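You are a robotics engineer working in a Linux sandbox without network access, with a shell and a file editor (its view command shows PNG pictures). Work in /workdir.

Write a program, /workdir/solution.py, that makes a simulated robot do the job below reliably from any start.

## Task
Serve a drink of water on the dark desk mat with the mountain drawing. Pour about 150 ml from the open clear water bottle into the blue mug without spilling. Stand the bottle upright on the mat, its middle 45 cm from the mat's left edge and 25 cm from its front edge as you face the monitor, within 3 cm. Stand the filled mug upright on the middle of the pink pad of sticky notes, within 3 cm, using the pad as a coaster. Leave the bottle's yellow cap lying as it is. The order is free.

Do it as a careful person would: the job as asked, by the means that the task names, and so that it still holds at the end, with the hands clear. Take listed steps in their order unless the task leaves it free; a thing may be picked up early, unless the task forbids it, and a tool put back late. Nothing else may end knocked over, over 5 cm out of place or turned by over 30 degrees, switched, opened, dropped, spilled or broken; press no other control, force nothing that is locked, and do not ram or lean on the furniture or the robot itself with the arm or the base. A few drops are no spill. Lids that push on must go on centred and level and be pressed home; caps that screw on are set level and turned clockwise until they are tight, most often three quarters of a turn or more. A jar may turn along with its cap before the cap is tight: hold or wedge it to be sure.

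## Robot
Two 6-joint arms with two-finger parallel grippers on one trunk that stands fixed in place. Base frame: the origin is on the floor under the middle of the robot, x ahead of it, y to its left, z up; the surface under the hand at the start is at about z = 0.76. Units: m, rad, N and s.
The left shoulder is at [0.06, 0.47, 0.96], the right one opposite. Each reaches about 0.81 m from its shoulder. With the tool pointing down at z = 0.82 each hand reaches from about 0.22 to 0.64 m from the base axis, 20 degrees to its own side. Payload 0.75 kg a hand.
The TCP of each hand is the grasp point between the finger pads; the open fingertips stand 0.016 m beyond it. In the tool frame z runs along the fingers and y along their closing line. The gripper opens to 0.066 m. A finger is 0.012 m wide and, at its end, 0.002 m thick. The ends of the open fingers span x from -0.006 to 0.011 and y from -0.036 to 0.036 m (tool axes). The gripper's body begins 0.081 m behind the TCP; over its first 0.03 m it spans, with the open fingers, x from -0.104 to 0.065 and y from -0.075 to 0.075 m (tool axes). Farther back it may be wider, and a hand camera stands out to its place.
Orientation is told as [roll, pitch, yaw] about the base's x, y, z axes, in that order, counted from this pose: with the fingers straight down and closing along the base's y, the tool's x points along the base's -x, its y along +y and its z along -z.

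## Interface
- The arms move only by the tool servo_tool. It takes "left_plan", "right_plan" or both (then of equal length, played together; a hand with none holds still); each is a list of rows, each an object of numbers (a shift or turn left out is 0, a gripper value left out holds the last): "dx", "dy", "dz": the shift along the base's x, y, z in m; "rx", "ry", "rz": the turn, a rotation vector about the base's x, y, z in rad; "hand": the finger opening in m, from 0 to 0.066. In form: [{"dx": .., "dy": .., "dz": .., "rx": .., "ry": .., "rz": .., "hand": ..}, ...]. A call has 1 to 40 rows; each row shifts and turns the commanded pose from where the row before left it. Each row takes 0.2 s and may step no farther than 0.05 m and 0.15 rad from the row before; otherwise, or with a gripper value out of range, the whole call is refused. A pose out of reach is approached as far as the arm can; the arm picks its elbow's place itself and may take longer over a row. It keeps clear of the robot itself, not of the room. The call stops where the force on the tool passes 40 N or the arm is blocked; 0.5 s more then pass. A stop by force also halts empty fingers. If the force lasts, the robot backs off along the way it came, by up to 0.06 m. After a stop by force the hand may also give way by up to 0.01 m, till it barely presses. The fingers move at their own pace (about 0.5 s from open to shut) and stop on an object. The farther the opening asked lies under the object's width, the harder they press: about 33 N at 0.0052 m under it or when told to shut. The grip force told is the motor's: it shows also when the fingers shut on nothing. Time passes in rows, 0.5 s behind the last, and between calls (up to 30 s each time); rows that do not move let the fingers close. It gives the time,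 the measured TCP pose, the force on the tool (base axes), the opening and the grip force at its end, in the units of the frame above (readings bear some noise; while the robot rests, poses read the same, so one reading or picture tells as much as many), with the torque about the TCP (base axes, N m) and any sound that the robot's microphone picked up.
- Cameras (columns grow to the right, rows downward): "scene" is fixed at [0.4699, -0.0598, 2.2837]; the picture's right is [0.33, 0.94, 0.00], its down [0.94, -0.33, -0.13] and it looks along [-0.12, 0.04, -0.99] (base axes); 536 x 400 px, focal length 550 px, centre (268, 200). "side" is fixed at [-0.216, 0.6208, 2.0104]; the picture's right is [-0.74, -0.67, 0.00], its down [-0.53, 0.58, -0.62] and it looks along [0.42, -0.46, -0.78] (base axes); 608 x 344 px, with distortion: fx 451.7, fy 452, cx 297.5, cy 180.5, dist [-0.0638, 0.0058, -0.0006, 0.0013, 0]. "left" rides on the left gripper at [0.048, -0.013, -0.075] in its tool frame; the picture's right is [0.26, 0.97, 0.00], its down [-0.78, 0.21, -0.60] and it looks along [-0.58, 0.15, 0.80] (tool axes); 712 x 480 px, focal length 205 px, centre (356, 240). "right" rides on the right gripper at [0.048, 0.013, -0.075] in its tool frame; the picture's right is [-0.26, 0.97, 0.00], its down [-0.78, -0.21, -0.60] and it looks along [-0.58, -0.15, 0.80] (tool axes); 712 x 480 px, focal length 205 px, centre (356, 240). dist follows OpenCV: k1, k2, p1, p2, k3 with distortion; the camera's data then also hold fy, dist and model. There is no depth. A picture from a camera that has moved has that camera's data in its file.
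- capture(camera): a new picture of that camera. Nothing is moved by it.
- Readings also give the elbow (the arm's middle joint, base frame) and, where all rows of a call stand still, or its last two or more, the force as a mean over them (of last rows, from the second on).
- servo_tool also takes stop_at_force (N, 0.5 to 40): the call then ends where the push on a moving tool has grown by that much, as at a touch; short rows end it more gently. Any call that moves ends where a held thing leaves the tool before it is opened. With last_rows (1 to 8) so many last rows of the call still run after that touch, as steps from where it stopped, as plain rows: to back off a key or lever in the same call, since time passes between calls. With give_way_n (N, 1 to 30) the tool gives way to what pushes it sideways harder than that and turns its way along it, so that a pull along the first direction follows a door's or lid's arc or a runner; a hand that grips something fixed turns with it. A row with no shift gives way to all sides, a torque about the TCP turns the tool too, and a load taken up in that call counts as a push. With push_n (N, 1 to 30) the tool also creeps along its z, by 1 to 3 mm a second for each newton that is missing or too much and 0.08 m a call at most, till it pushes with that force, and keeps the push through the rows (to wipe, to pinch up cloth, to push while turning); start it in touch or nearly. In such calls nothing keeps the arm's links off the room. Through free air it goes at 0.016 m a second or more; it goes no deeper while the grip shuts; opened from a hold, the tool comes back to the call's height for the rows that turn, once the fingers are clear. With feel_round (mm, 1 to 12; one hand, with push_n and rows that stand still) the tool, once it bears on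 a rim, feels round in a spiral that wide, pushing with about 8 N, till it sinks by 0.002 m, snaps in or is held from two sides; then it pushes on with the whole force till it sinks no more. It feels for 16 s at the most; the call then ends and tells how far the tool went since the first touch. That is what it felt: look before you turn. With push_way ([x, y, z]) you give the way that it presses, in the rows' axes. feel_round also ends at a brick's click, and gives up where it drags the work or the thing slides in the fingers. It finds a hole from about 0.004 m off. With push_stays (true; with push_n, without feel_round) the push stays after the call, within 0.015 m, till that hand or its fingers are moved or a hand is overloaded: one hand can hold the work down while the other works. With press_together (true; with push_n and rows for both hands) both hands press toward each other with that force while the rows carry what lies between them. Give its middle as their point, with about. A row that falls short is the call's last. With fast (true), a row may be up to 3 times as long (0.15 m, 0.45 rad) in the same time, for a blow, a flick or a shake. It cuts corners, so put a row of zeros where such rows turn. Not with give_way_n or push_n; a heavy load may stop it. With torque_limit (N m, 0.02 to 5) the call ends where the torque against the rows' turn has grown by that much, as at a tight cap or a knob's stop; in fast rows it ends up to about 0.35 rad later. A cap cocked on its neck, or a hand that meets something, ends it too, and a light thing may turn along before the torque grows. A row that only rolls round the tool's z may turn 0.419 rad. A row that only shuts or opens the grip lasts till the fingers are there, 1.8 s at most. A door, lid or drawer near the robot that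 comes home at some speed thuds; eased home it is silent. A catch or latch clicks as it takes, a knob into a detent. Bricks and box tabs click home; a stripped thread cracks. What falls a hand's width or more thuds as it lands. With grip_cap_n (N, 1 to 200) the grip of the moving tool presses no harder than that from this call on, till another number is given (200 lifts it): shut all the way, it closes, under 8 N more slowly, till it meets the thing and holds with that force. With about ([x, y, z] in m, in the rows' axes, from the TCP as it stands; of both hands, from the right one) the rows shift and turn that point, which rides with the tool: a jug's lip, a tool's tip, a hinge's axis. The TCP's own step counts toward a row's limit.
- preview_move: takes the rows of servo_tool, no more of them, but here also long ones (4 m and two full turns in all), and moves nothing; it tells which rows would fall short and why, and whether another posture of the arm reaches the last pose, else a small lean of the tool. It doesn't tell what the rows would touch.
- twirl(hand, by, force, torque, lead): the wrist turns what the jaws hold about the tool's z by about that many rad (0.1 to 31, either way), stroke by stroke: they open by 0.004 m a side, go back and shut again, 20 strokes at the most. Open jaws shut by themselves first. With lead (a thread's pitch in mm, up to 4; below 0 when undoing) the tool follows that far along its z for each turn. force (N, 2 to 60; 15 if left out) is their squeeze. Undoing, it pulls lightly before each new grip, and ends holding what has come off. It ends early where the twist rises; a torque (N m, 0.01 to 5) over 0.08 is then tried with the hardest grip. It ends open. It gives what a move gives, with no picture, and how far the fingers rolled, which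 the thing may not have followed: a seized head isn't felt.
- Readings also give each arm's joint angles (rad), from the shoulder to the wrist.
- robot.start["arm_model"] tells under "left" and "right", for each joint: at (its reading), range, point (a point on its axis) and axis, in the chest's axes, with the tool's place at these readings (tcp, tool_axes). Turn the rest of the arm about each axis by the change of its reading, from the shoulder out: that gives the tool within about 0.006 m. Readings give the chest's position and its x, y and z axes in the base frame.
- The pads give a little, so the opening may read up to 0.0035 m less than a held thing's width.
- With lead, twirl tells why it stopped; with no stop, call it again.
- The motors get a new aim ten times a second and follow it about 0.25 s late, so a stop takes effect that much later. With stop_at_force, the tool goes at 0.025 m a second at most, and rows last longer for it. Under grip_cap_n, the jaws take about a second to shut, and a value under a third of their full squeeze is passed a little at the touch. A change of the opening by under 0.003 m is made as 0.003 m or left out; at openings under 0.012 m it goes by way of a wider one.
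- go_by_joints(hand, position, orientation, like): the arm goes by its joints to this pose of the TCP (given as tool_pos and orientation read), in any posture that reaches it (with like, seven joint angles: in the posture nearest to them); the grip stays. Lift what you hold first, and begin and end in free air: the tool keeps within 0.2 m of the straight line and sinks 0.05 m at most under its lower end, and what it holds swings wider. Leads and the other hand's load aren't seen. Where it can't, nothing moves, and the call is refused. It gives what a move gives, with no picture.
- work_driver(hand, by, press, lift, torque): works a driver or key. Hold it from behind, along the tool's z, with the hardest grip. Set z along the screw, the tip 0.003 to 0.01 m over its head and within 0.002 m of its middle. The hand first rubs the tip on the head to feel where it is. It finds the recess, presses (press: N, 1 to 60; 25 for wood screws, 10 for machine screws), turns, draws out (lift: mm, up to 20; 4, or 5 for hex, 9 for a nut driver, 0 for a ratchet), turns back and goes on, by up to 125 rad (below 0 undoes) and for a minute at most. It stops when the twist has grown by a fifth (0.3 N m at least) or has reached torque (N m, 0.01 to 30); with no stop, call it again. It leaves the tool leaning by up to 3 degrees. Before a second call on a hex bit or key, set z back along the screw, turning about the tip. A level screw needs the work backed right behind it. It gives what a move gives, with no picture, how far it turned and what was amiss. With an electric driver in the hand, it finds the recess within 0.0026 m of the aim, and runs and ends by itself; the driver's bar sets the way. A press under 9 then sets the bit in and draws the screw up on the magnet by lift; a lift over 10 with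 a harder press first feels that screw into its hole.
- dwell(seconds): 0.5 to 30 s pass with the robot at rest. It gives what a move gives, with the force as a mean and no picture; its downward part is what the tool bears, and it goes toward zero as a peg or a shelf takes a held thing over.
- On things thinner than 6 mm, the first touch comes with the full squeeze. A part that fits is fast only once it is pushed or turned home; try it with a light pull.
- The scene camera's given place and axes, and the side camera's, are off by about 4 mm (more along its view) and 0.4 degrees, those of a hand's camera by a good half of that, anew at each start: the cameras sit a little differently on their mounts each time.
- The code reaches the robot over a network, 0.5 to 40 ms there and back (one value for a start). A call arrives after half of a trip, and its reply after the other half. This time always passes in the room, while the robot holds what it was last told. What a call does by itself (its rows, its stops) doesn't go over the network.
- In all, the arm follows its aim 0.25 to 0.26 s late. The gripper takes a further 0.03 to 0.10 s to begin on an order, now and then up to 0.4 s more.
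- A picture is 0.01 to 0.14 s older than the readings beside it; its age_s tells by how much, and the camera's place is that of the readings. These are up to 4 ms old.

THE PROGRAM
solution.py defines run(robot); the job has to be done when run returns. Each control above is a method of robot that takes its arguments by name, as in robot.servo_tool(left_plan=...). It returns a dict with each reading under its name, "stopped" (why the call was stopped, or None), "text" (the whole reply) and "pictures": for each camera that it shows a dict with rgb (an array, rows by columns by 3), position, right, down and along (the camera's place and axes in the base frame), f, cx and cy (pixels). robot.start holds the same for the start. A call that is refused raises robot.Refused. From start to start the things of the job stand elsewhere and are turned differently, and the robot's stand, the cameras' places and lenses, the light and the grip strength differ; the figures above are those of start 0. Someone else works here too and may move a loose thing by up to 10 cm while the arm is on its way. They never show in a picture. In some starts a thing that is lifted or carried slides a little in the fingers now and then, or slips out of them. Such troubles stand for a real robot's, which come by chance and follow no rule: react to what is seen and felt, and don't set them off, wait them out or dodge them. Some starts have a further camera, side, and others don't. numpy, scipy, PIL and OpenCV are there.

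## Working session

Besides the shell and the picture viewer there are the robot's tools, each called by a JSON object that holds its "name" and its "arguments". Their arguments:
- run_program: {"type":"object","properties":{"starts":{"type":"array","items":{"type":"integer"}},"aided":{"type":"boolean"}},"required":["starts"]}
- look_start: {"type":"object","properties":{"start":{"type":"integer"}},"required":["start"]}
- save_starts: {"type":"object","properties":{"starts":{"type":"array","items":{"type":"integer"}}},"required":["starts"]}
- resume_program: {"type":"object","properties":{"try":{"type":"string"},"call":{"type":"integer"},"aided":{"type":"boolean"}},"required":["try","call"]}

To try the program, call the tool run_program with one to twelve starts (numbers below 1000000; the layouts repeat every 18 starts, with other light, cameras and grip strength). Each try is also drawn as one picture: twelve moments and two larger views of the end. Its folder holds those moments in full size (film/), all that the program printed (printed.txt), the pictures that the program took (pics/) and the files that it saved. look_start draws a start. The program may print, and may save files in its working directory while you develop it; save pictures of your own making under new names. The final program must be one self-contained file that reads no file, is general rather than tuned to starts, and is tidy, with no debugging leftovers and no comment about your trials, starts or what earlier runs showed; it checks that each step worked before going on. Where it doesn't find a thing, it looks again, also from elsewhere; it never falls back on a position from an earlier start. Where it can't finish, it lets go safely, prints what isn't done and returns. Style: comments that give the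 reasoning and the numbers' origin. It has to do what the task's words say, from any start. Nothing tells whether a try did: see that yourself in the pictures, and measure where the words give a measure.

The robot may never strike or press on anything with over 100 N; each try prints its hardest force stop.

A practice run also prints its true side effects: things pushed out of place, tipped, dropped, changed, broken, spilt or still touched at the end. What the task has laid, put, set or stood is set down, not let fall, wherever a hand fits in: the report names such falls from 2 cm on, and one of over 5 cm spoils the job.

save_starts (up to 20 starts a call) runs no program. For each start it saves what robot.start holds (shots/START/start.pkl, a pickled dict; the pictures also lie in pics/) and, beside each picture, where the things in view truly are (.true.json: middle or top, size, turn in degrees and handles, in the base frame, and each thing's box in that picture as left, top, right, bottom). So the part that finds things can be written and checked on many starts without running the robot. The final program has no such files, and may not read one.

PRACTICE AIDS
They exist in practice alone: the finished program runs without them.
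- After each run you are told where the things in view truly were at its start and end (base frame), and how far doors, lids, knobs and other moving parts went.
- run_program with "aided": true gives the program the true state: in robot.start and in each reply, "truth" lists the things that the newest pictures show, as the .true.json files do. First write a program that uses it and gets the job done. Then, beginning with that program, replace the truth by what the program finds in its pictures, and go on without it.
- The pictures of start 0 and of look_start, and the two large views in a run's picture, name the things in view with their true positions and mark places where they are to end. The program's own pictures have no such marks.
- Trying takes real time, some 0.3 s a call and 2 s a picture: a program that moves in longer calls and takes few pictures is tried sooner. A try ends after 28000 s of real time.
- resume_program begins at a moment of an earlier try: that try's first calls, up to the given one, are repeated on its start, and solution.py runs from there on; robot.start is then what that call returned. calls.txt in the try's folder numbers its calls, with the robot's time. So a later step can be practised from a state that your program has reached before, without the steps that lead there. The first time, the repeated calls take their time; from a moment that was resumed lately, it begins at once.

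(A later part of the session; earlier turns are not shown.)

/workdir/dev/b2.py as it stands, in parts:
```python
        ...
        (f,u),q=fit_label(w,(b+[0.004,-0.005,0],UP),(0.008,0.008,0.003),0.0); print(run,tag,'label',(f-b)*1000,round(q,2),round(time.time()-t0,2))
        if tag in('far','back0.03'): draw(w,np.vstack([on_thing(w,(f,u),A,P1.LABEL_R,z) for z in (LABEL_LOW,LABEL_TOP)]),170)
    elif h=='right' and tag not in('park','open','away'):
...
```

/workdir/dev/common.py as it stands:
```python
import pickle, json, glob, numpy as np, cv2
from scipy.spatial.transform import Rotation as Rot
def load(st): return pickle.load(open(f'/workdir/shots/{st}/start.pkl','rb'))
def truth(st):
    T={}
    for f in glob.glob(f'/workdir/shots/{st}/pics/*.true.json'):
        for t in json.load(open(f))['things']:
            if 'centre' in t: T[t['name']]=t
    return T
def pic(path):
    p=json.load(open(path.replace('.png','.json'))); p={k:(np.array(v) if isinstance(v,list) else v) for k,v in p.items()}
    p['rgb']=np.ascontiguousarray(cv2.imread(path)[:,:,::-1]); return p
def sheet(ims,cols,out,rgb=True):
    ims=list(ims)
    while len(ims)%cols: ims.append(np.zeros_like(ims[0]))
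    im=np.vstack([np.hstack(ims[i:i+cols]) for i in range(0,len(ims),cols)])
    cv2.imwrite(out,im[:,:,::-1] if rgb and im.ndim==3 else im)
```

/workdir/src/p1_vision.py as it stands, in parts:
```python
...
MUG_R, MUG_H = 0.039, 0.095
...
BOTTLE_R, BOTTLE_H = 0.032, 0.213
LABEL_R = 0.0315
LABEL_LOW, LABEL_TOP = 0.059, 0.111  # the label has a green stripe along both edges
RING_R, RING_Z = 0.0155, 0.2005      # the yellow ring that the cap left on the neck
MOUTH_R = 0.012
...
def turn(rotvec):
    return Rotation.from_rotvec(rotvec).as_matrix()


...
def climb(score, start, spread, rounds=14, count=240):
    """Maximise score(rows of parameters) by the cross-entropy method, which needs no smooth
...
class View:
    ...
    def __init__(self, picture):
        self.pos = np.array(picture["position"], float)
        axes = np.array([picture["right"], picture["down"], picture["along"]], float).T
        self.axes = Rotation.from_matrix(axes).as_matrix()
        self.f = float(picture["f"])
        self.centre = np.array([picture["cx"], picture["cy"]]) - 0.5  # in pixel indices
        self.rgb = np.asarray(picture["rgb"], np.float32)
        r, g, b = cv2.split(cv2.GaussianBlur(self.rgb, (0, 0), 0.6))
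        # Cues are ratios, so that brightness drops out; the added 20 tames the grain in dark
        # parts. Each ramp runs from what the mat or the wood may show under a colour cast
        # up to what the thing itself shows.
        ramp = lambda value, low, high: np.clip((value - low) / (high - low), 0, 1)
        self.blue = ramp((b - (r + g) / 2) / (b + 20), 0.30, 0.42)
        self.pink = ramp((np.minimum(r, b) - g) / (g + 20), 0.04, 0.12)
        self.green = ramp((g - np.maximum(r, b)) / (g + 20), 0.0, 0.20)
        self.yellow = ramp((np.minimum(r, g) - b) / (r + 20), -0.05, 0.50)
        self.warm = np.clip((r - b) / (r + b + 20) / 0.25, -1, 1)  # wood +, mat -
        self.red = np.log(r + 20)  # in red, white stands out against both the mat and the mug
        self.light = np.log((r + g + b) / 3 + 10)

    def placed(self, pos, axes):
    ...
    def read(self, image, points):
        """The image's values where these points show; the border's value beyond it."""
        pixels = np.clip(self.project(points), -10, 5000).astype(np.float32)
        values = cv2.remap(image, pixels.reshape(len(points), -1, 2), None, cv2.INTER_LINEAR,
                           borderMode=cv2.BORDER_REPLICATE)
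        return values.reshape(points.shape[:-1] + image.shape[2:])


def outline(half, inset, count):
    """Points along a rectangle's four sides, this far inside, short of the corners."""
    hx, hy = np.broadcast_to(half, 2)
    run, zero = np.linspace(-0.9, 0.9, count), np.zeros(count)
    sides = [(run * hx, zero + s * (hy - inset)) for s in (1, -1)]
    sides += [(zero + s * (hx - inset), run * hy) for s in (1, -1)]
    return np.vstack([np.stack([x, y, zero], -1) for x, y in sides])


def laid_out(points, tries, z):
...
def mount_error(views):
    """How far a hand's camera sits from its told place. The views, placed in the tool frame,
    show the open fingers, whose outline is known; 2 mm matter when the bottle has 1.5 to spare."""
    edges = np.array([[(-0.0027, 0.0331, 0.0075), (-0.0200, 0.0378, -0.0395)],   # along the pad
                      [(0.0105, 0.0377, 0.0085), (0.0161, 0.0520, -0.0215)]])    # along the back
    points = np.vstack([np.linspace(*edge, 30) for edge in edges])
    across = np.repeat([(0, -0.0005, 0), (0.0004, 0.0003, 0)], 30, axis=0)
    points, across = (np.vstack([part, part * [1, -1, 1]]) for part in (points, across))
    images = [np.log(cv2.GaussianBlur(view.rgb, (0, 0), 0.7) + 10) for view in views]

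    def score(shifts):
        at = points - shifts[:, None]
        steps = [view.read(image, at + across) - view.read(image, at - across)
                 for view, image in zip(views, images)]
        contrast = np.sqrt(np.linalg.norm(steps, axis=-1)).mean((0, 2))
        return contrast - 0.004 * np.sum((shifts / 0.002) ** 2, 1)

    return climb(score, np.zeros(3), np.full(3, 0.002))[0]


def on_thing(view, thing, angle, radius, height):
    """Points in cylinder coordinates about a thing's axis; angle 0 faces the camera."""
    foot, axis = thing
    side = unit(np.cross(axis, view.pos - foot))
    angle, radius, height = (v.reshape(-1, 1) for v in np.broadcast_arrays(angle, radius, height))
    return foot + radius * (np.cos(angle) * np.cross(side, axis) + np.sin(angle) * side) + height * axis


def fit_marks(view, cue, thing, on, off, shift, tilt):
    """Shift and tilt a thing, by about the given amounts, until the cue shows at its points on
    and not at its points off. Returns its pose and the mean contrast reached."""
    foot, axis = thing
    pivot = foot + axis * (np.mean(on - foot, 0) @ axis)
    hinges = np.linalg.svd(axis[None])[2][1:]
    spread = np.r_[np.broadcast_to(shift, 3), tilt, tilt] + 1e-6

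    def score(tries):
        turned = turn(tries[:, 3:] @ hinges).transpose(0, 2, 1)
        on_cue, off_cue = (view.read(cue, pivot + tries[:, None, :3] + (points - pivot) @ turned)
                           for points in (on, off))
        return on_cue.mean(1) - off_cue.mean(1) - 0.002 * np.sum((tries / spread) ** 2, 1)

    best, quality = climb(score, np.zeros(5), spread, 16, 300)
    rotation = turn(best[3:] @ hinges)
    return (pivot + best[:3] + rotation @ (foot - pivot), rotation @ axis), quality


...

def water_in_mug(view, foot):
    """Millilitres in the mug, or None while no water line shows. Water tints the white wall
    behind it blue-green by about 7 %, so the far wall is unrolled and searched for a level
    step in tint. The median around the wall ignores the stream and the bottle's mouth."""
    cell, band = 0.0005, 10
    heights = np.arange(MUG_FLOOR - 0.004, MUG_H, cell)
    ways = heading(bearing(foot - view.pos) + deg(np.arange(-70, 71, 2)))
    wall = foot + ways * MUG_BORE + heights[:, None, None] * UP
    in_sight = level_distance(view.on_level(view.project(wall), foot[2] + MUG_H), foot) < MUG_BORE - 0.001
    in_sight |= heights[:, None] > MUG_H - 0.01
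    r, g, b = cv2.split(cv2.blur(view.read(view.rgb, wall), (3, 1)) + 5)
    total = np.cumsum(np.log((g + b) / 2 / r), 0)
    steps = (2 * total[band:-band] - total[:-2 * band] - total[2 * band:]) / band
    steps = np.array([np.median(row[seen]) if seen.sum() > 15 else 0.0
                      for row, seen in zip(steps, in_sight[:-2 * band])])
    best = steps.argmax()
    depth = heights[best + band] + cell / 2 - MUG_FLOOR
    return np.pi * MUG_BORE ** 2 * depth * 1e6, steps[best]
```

View /workdir/v/a.png

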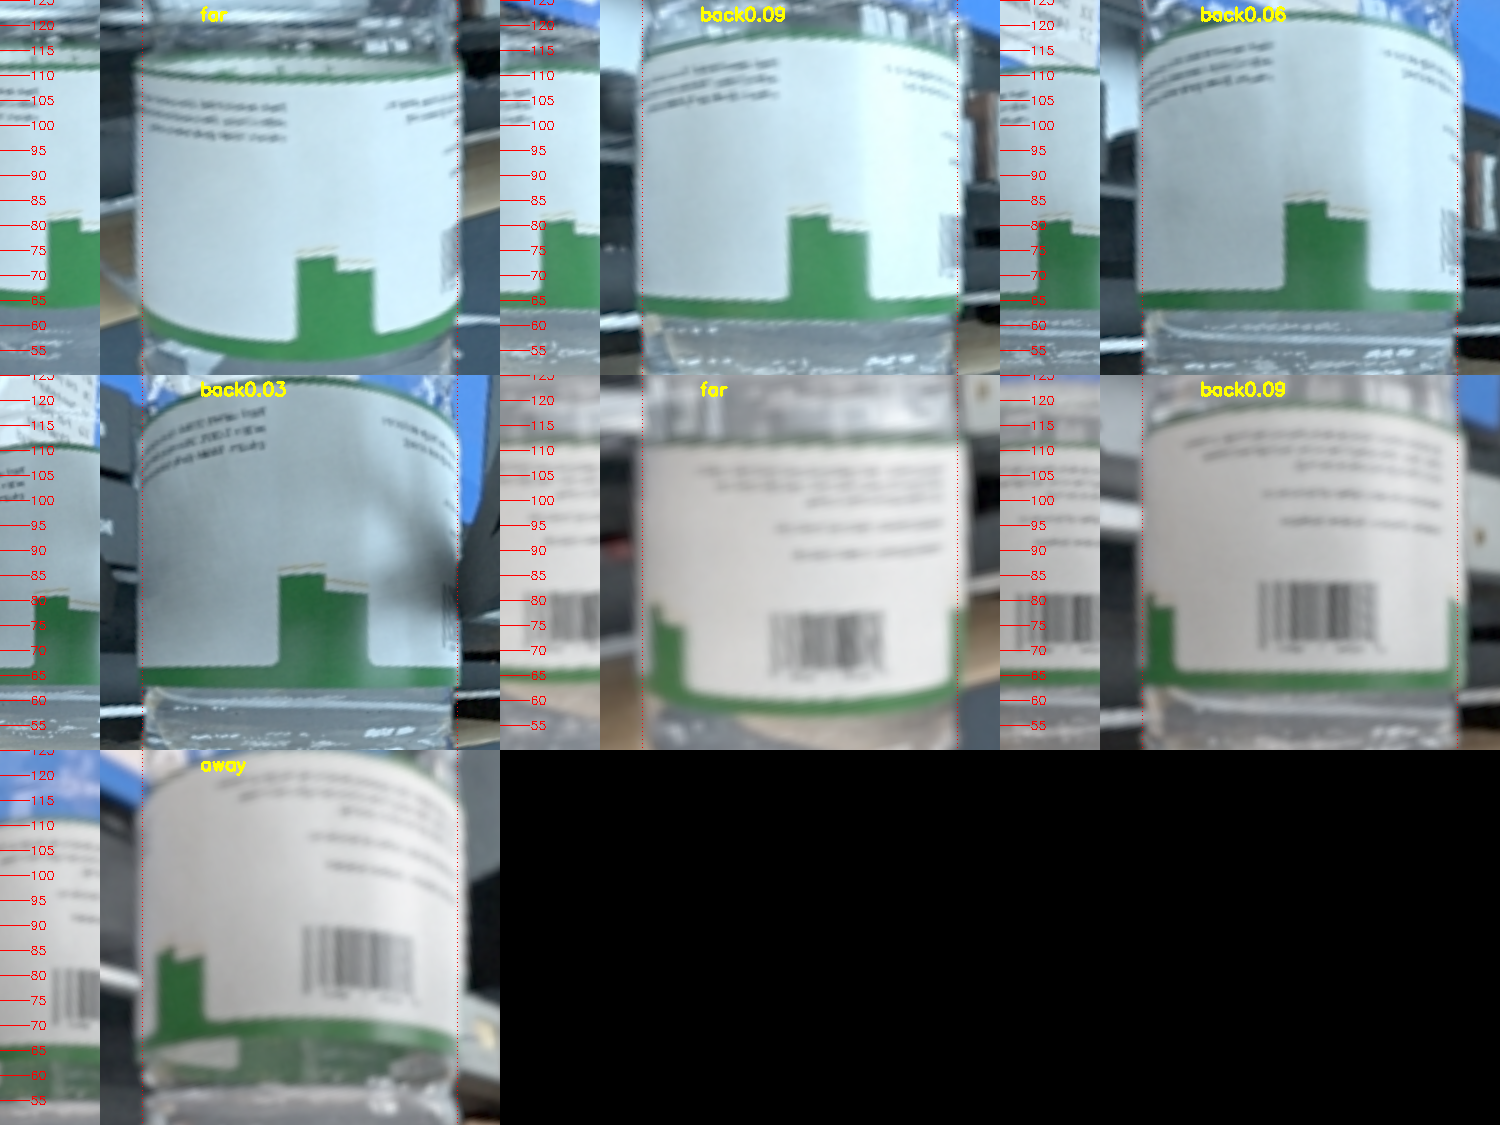

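```bash
cd /workdir && python - <<'E'
s=open('src/p1_vision.py').read()
s=s.replace("LABEL_R = 0.0315\nLABEL_LOW, LABEL_TOP = 0.059, 0.111  # the label has a green stripe along both edges\n","LABEL_LOW, LABEL_TOP = 0.0625, 0.112  # the label has a green stripe along both edges:\nWHITE_LOW, WHITE_TOP = 0.0662, 0.1105  # it is white between these heights\n")
s=s.replace("RING_R, RING_Z = 0.0155, 0.2005 ","RING_R, RING_Z = 0.0148, 0.2005 ")
s=s.replace('''        self.red = np.log(r + 20)  # in red, white stands out against both the mat and the mug
        self.light = np.log((r + g + b) / 3 + 10)
''','''        self.red = np.log(r + 20)  # in red, white stands out against both the mat and the mug
        self.tones = np.log(cv2.merge([r, g, b]) + 10)
''')
s=s.replace('''        return values.reshape(points.shape[:-1] + image.shape[2:])
''','''        return values.reshape(points.shape[:-1] + image.shape[2:])

    def excess(self, cue):
        """A measure for rows of points: how much more of the cue shows at on than at off."""
        return lambda on, off: self.read(cue, on).mean(1) - self.read(cue, off).mean(1)

    def contrast(self, on, off):
        """A measure for edges against any background: how unlike in colour the pairs of points
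        are. The root makes many weak steps count for more than a few strong ones."""
        steps = self.read(self.tones, on) - self.read(self.tones, off)
        return np.sqrt(np.linalg.norm(steps, axis=-1)).mean(1)
''')
a=s.index("    images = [np.log(cv2.Gauss"); b=s.index("def on_thing")
s=s[:a]+'''
    def score(shifts):
        at = points - shifts[:, None]
        contrast = np.mean([view.contrast(at + across, at - across) for view in views], 0)
        return contrast - 0.004 * np.sum((shifts / 0.002) ** 2, 1)

    return climb(score, np.zeros(3), np.full(3, 0.002))[0]


'''+s[b:]
a=s.index("def fit_marks"); b=s.index("def water_in_mug")
s=s[:a]+'''def fit_marks(measure, thing, on, off, shift, tilt):
    """Shift and tilt a thing, by about the given amounts, until its points on and off give the
    highest measure. Returns its pose and that measure."""
    foot, axis = thing
    pivot = foot + axis * (np.mean(on - foot, 0) @ axis)
    hinges = np.linalg.svd(axis[None])[2][1:]
    spread = np.r_[np.broadcast_to(shift, 3), tilt, tilt] + 1e-6

    def score(tries):
        turned = turn(tries[:, 3:] @ hinges).transpose(0, 2, 1)
        placed = (pivot + tries[:, None, :3] + (points - pivot) @ turned for points in (on, off))
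        return measure(*placed) - 0.002 * np.sum((tries / spread) ** 2, 1)

    best, quality = climb(score, np.zeros(5), spread, 16, 400)
    rotation = turn(best[3:] @ hinges)
    return (pivot + best[:3] + rotation @ (foot - pivot), rotation @ axis), quality


def fit_label(view, bottle, shift, tilt):
    """The bottle's pose from its label. The green stripes catch it and give the quality; the
    stripes' edges and the label's flanks then settle it."""
    def marks(step):
        distance = np.linalg.norm(np.cross(view.pos - bottle[0], bottle[1]))
        flank = np.arccos(min(BOTTLE_R / distance, 0.9))  # where the wall turns out of sight
        arc = np.linspace(-0.85, 0.85, 24) * flank
        edges = np.array([[LABEL_LOW + step], [WHITE_LOW - step], [WHITE_TOP + step / 2]])
        upward = np.linspace(LABEL_LOW + 0.001, WHITE_TOP, 24)
        return np.vstack([on_thing(view, bottle, arc, BOTTLE_R, edges),
                          on_thing(view, bottle, [[-flank], [flank]], BOTTLE_R - step, upward)])

    def measure(on, off):
        stripes = slice(0, 72)
        return view.excess(view.green)(on[:, stripes], off[:, stripes]) + view.contrast(on, off)

    for step, share in ((0.0017, 1.0), (0.0012, 0.5), (0.0006, 0.2)):
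        bottle, _ = fit_marks(measure, bottle, marks(step), marks(-step), np.multiply(shift, share), tilt * share)
    return bottle, view.excess(view.green)(marks(0.0017)[None, :72], marks(-0.0017)[None, :72])[0]


def fit_ring(view, bottle):
    """Shift the tilted bottle to where its yellow ring shows."""
    around = np.linspace(0, 2 * np.pi, 40, endpoint=False)
    on = on_thing(view, bottle, around, RING_R, RING_Z)
    off = on_thing(view, bottle, around, RING_R + np.array([[-0.005], [0.004]]), RING_Z)
    return fit_marks(view.excess(view.yellow), bottle, on, off, 0.006, 0.0)


def fit_held_mug(view, mug):
    """The pose of the mug in the fingers, from the outer edge of its rim."""
    around = np.linspace(0, 2 * np.pi, 90, endpoint=False)
    for inset, shift, tilt in ((0.002, 0.004, 0.1), (0.0007, 0.0015, 0.03)):
        on, off = (on_thing(view, mug, around, MUG_R - step, MUG_H) for step in (inset, -inset))
        mug, quality = fit_marks(view.excess(view.red), mug, on, off, shift, tilt)
    return mug, quality


'''+s[b:]
open('src/p1_vision.py','w').write(s)
E
cd dev && sed -i 's/P1.LABEL_R/BOTTLE_R/g' b2.py && python b2.py | grep -v 'th[0-9]*[bc] ' | cut -c1-110
```

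```text
left mount [array([ 1. ,  1.2, -0.4]), array([0.7, 1.2, 0.1])] [ 0.9  1.2 -0.4]
right mount [array([-1.8,  1.1,  0.9]), array([-1.6,  1.1,  1.4])] [-1.7  1.1  1.4]
004_start5 far label [ 0.2 -0.1  0.7] 0.69 0.35
004_start5 back0.09 label [ 0.1 -0.2  0.5] 0.63 0.34
004_start5 back0.06 label [-1.6 -1.7  0.5] 0.54 0.35
004_start5 back0.045 label [0.3 0.3 0.4] 0.6 0.34
004_start5 back0.03 label [0.8 0.5 0.4] 0.58 0.35
004_start5 back0.015 label [1.6 1.5 0.4] 0.58 0.35
004_start5 back0 label [4.1 4.2 0.7] 0.53 0.35
004_start5 shut held [-2.7 -1.6 -0.8] [-0.4 -2.1  1.1] 0.55
004_start5 lift held [-2.8 -1.8 -1.6] [-0.4 -3.9  1.3] 0.57
mug [432.8  20.4 763. ] 0.9453959465026855 0.725
004_start5 empty rim 0.71 water [98.156, 0.007]
004_start5 th0 held [-2.4 -1.8 -1.7] [-0.4 -3.1  1.1] 0.62
004_start5 th30 held [-2.8 -2.2 -1.2] [-0.5 -4.1  1.4] 0.48
004_start5 th50 held [-3.8 -1.4 -1.9] [-0.3 -4.1  1. ] 0.41
004_start5 th60 held [-4.  -1.  -1.9] [-0.3 -4.8  0.9] 0.41
004_start5 th64 rim 0.74 water [28.979, 0.01] ring [-0.6 -1.4  1.9] 0.53
004_start5 th64 held [-3.9 -0.7 -2. ] [-0.3 -4.4  1. ] 0.42
004_start5 th66 rim 0.77 water [184.16, 0.006] ring [ 4.8 -3.   2.4] 0.50
004_start5 th66 held [-4.2 -1.6 -2. ] [-0.6 -3.   1.8] 0.44
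004_start5 th68 rim 0.79 water [83.199, 0.005] ring [ 4.2 -1.5  3.3] 0.53
004_start5 th68 held [-3.9 -1.5 -2. ] [-0.6 -2.2  1.9] 0.47
004_start5 th70 rim 0.78 water [38.328, 0.008] ring [ 4.1 -1.5  2.9] 0.48
004_start5 th70 held [-4.7 -1.6 -1.8] [-0.6 -2.6  1.9] 0.48
004_start5 th72 rim 0.78 water [57.024, 0.013] ring [ 4.6 -3.3  2.5] 0.47
004_start5 th72 held [-3.9 -1.4 -1.8] [-0.6 -2.6  2. ] 0.48
004_start5 th74 rim 0.81 water [57.024, 0.007] ring [ 4.4 -4.   3.1] 0.47
004_start5 th74 held [-4.3 -1.4 -2.2] [-0.7 -2.8  2.1] 0.48
004_start5 th76 rim 0.82 water [139.288, 0.007] ring [ 5.2 -5.   3.1] 0.49
004_start5 th76 held [-4.3 -1.2 -2. ] [-0.7 -2.8  2.2] 0.49
004_start5 th78 rim 0.83 water [58.894, 0.012] ring [ 4.8 -3.5  2.8] 0.46
004_start5 th78 held [-4.5 -0.9 -2. ] [-0.7 -2.7  2.1] 0.52
004_start5 th80 rim 0.82 water [101.895, 0.006] ring [ 5.1 -3.6  2.5] 0.51
004_start5 th80 held [-4.6 -1.  -2.2] [-0.7 -2.9  2.1] 0.55
004_start5 th82 rim 0.88 water [73.851, 0.007] ring [ 4.7 -2.2  2.5] 0.54
004_start5 th82 held [-4.8 -0.8 -2.3] [-0.6 -2.9  1.8] 0.54
004_start5 th84 rim 0.78 water [68.242, 0.006] ring [ 4.7 -2.   2.9] 0.54
004_start5 th84 held [-4.5 -1.  -1.8] [-0.7 -2.9  2.1] 0.55
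004_start5 th86 rim 0.83 water [86.938, 0.008] ring [ 5.4 -2.9  2.2] 0.53
004_start5 th86 held [-4.5 -1.7 -2.1] [-0.6 -2.6  2. ] 0.56
004_start5 back60 rim 0.84 water [17.762, 0.031] ring [ 5.8 -6.1  2.8] 0.41
004_start5 back30 rim 0.88 water [17.762, 0.031]
004_start5 back0 rim 0.37 water [30.849, 0.01]
004_start5 up held [ 0.4 -1.1 -3. ] [ 0.6 -1.7 -2.1] 0.58
left mount [array([1.7, 0.4, 1.3]), array([2. , 0.6, 0.3])] [1.8 0.5 0.8]
right mount [array([ 1.5,  1.6, -3. ]), array([ 0.5,  0.3, -3.9])] [ 0.3  0.3 -2.1]
gripmug mug [ 7.5 -7.5  7.5] 7.558941379869463 0.23 6
liftmug mug [  8.2 -15.5   0.2] 11.13088944232316 0.29 9
overpad mug [  6.  -21.1   0.4] 14.303274258193658 0.33 13
set mug [ 15.2 -20.3   7. ] 16.134379054132967 0.25 8
mug [278.7  19.5 773. ] 0.7961196899414062 0.7666666666666667
005_start0 empty rim 0.77 water [157.985, 0.009]
005_start0 far label [-1.   0.8  0.5] 0.59 0.39
005_start0 back0.09 label [-0.1  1.5  0.1] 0.61 0.35
005_start0 back0.05 label [0.3 1.6 0.4] 0.63 0.33
005_start0 back0.03 label [0.7 1.5 0.3] 0.65 0.38
005_start0 back0.015 label [1.1 0.8 0.7] 0.63 0.35
005_start0 back0 label [0.1 0.4 0.7] 0.5 0.38
005_start0 shut held [-2.1 -1.5 -5.2] [ 0.2 -3.1 -0.5] 0.62
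005_start0 lift held [-0.9 -1.5 -5.8] [ 0.1 -4.2 -0.4] 0.66
005_start0 H0 held [-1.2 -1.8 -5.9] [ 0.1 -4.1 -0.1] 0.68
005_start0 H62 held [-2.6 -0.8 -5.9] [ 0.4 -6.1 -1.2] 0.56
005_start0 H62 rim 0.78 water [156.115, 0.009] ring [ 0.9 -3.6 -3. ] 0.49
005_start0 H68 held [-3.  -0.6 -6.4] [ 0.3 -6.5 -0.8] 0.58
005_start0 H68 rim 0.83 water [152.376, 0.012] ring [-0.5 -2.6 -3.3] 0.50
005_start0 th71 rim 0.75 water [23.371, 0.009] ring [ 0.6 -4.  -3.3] 0.54
005_start0 th74 rim 0.74 water [154.245, 0.007] ring [ 0.7 -4.  -4.2] 0.56
005_start0 th77 rim 0.72 water [94.417, 0.011] ring [ 0.7 -3.9 -3.9] 0.58
005_start0 th80 rim 0.68 water [133.679, 0.006] ring [ 1.  -4.4 -4.6] 0.59
005_start0 th83 rim 0.67 water [68.242, 0.011] ring [ 0.9 -4.7 -4.8] 0.59
005_start0 th86 rim 0.63 water [34.588, 0.029] ring [ 0.4 -4.3 -4.5] 0.59
005_start0 th89 rim 0.65 water [73.851, 0.032] ring [ 0.1 -3.9 -4.1] 0.54
005_start0 th92 rim 0.60 water [143.027, 0.046] ring [ 0.  -2.7 -2.9] 0.57
005_start0 pour held [-2.4 -0.6 -6.2] [ 0.1 -5.  -0.2] 0.62
005_start0 after68 rim 0.80 water [206.595, 0.055] ring [-0.3 -3.  -3. ] 0.49
005_start0 after0 rim 0.76 water [204.726, 0.06]
005_start0 up held [-1.7 -1.9 -5.9] [-0.  -4.9  0.1] 0.62
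005_start0 overgoal held [-1.3 -2.1 -5.7] [ 0.  -4.7 -0.1] 0.64
005_start0 set held [-2.8 -1.7 -4.4] [ 0.2  0.2 -0.8] 0.45
005_start0 end rim 0.79 water [204.726, 0.057]
```

View /workdir/v/a.png

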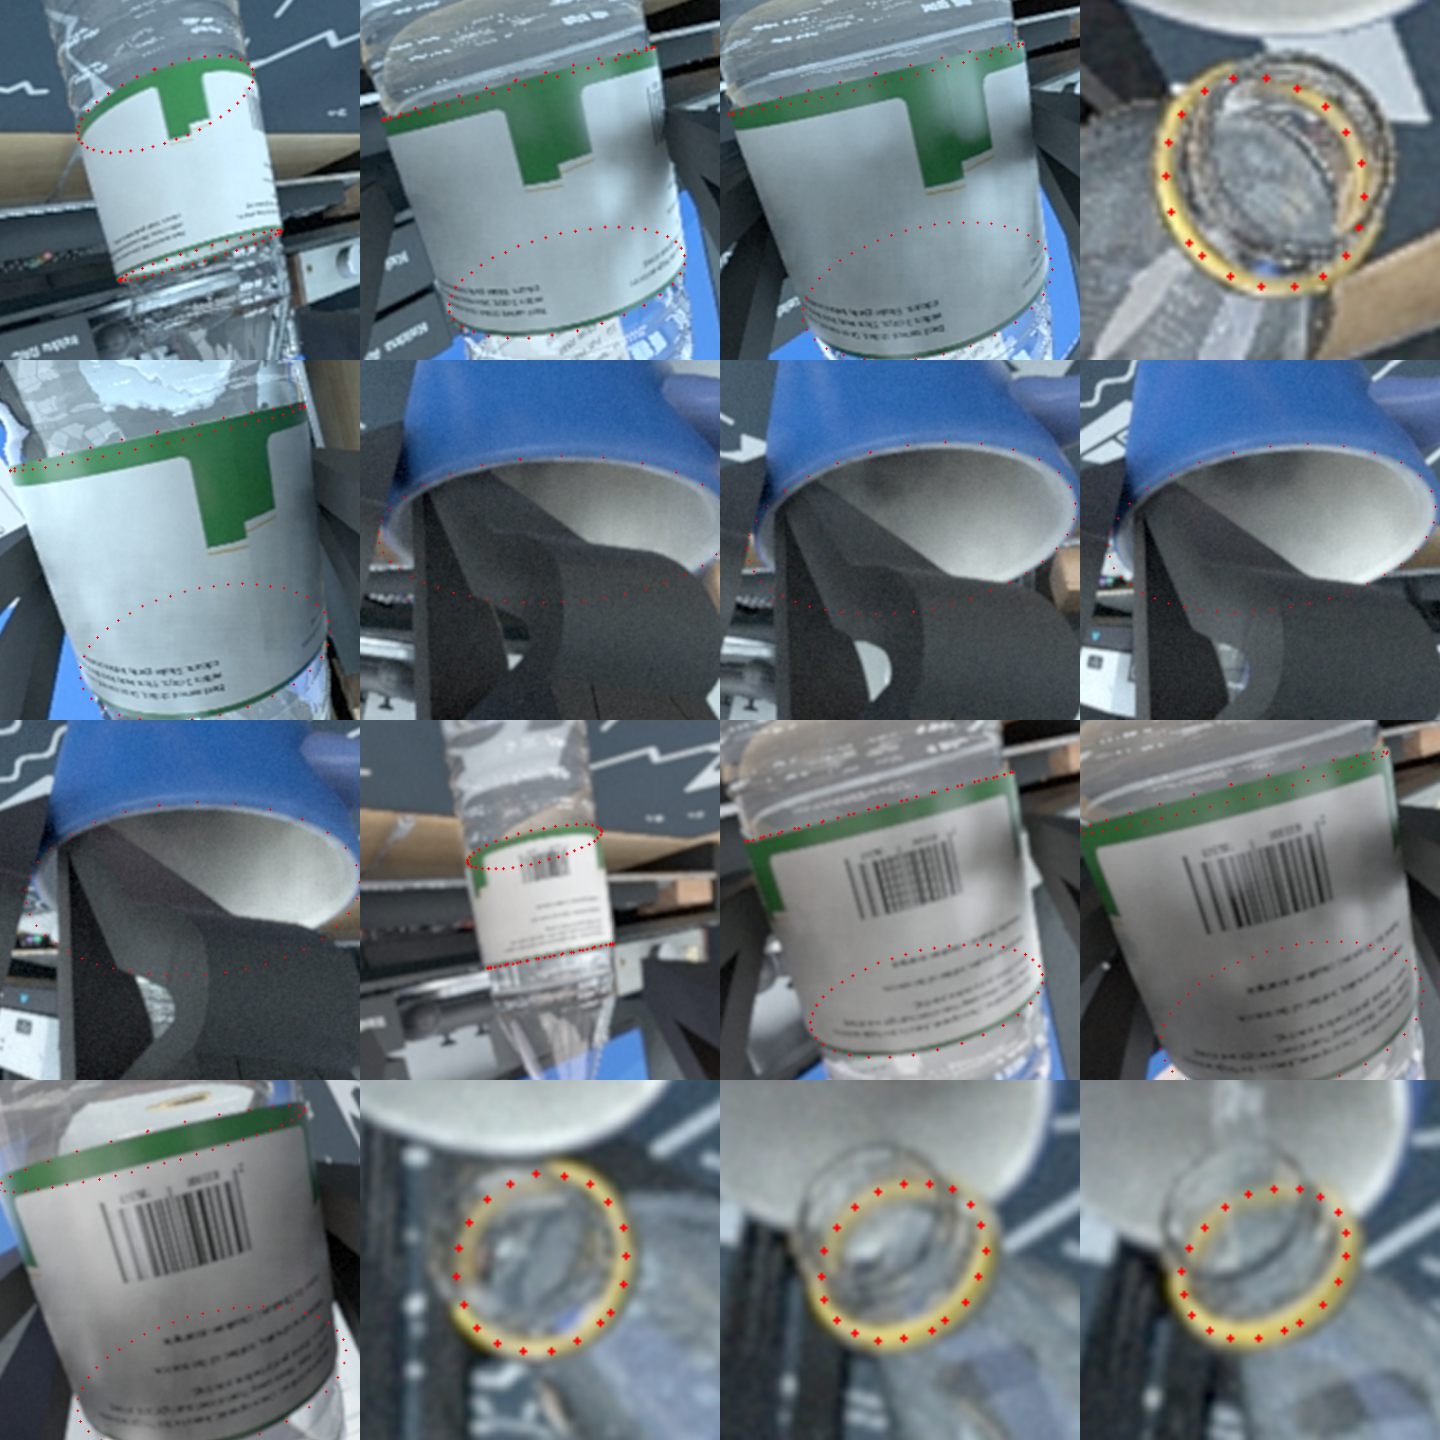

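```bash
cd /workdir && sed -i 's/upward = np.linspace(LABEL_LOW + 0.001, WHITE_TOP, 24)/upward = np.linspace(LABEL_LOW + 0.001, 0.076, 16)  # the fingers cover the flanks above/' src/p1_vision.py && cd dev && python b2.py | grep -E 'label|held' | cut -c1-110
```

```text
004_start5 far label [0.4 0.2 0.6] 0.69 0.31
004_start5 back0.09 label [ 0.1 -0.1  0.5] 0.63 0.33
004_start5 back0.06 label [-1.6 -1.6  0.5] 0.54 0.33
004_start5 back0.045 label [-1.  -1.   0.5] 0.56 0.31
004_start5 back0.03 label [-0.4 -0.7  0.4] 0.53 0.32
004_start5 back0.015 label [0.5 0.6 0.5] 0.52 0.3
004_start5 back0 label [4.  4.3 0.7] 0.53 0.31
004_start5 shut held [-2.6 -1.5 -0.9] [-0.4 -2.2  1.2] 0.54
004_start5 lift held [-2.6 -1.8 -1.7] [-0.4 -3.5  1.3] 0.56
004_start5 th0 held [-2.4 -1.8 -1.8] [-0.4 -3.3  1.2] 0.62
004_start5 th30 held [-2.7 -2.2 -1.3] [-0.5 -4.   1.4] 0.48
004_start5 th50 held [-3.7 -1.3 -2.1] [-0.4 -4.2  1.1] 0.4
004_start5 th60 held [-3.9 -1.  -2. ] [-0.3 -4.7  0.9] 0.41
004_start5 th64 held [-3.9 -0.8 -2.1] [-0.3 -4.4  1. ] 0.42
004_start5 th66 held [-4.  -1.7 -2. ] [-0.6 -2.7  1.9] 0.44
004_start5 th68 held [-3.8 -1.5 -2.2] [-0.6 -2.3  2. ] 0.46
004_start5 th70 held [-4.5 -1.5 -1.9] [-0.6 -2.3  1.7] 0.47
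004_start5 th72 held [-3.9 -1.4 -2. ] [-0.6 -2.7  2. ] 0.47
004_start5 th74 held [-4.5 -1.3 -2.2] [-0.6 -3.1  1.9] 0.48
004_start5 th76 held [-4.2 -1.  -2.1] [-0.7 -2.6  2.1] 0.49
004_start5 th78 held [-4.7 -0.9 -2. ] [-0.7 -3.   2.1] 0.52
004_start5 th80 held [-4.7 -1.  -2.3] [-0.7 -3.2  2.1] 0.54
004_start5 th82 held [-4.7 -1.  -2.3] [-0.7 -2.8  2.1] 0.53
004_start5 th84 held [-4.4 -0.9 -1.9] [-0.6 -2.8  1.9] 0.54
004_start5 th86 held [-4.5 -1.6 -2.1] [-0.6 -2.6  2. ] 0.56
004_start5 up held [ 0.4 -1.3 -3.2] [ 0.6 -1.8 -1.8] 0.58
005_start0 far label [0.2 2.5 0. ] 0.6 0.38
005_start0 back0.09 label [-0.1  2.1  0.2] 0.61 0.37
005_start0 back0.05 label [0.3 1.9 0.4] 0.64 0.35
005_start0 back0.03 label [0.4 1.7 0.3] 0.63 0.38
005_start0 back0.015 label [1.9 3.8 0.8] 0.62 0.34
005_start0 back0 label [1.1 2.7 0.8] 0.64 0.34
005_start0 shut held [-3.3 -0.8 -4.9] [ 0.2 -5.2 -0.6] 0.62
005_start0 lift held [-1.2 -1.4 -6.1] [ 0.1 -5.1 -0.3] 0.62
005_start0 H0 held [-1.1 -1.7 -5.9] [ 0.1 -3.9 -0.2] 0.67
005_start0 H62 held [-2.  -0.9 -6. ] [ 0.2 -5.1 -0.5] 0.55
005_start0 H68 held [-3.2 -1.2 -0.7] [-0.  -3.4  0.1] 0.64
005_start0 pour held [-2.4 -0.8 -6.4] [ 0.1 -5.1 -0.3] 0.61
005_start0 up held [-1.5 -1.8 -6. ] [-0.  -4.5  0.1] 0.61
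005_start0 overgoal held [-1.2 -1.9 -5.8] [ 0.1 -4.6 -0.2] 0.62
005_start0 set held [-3.4 -0.8 -3.2] [ 0.4  0.1 -1.2] 0.46
```

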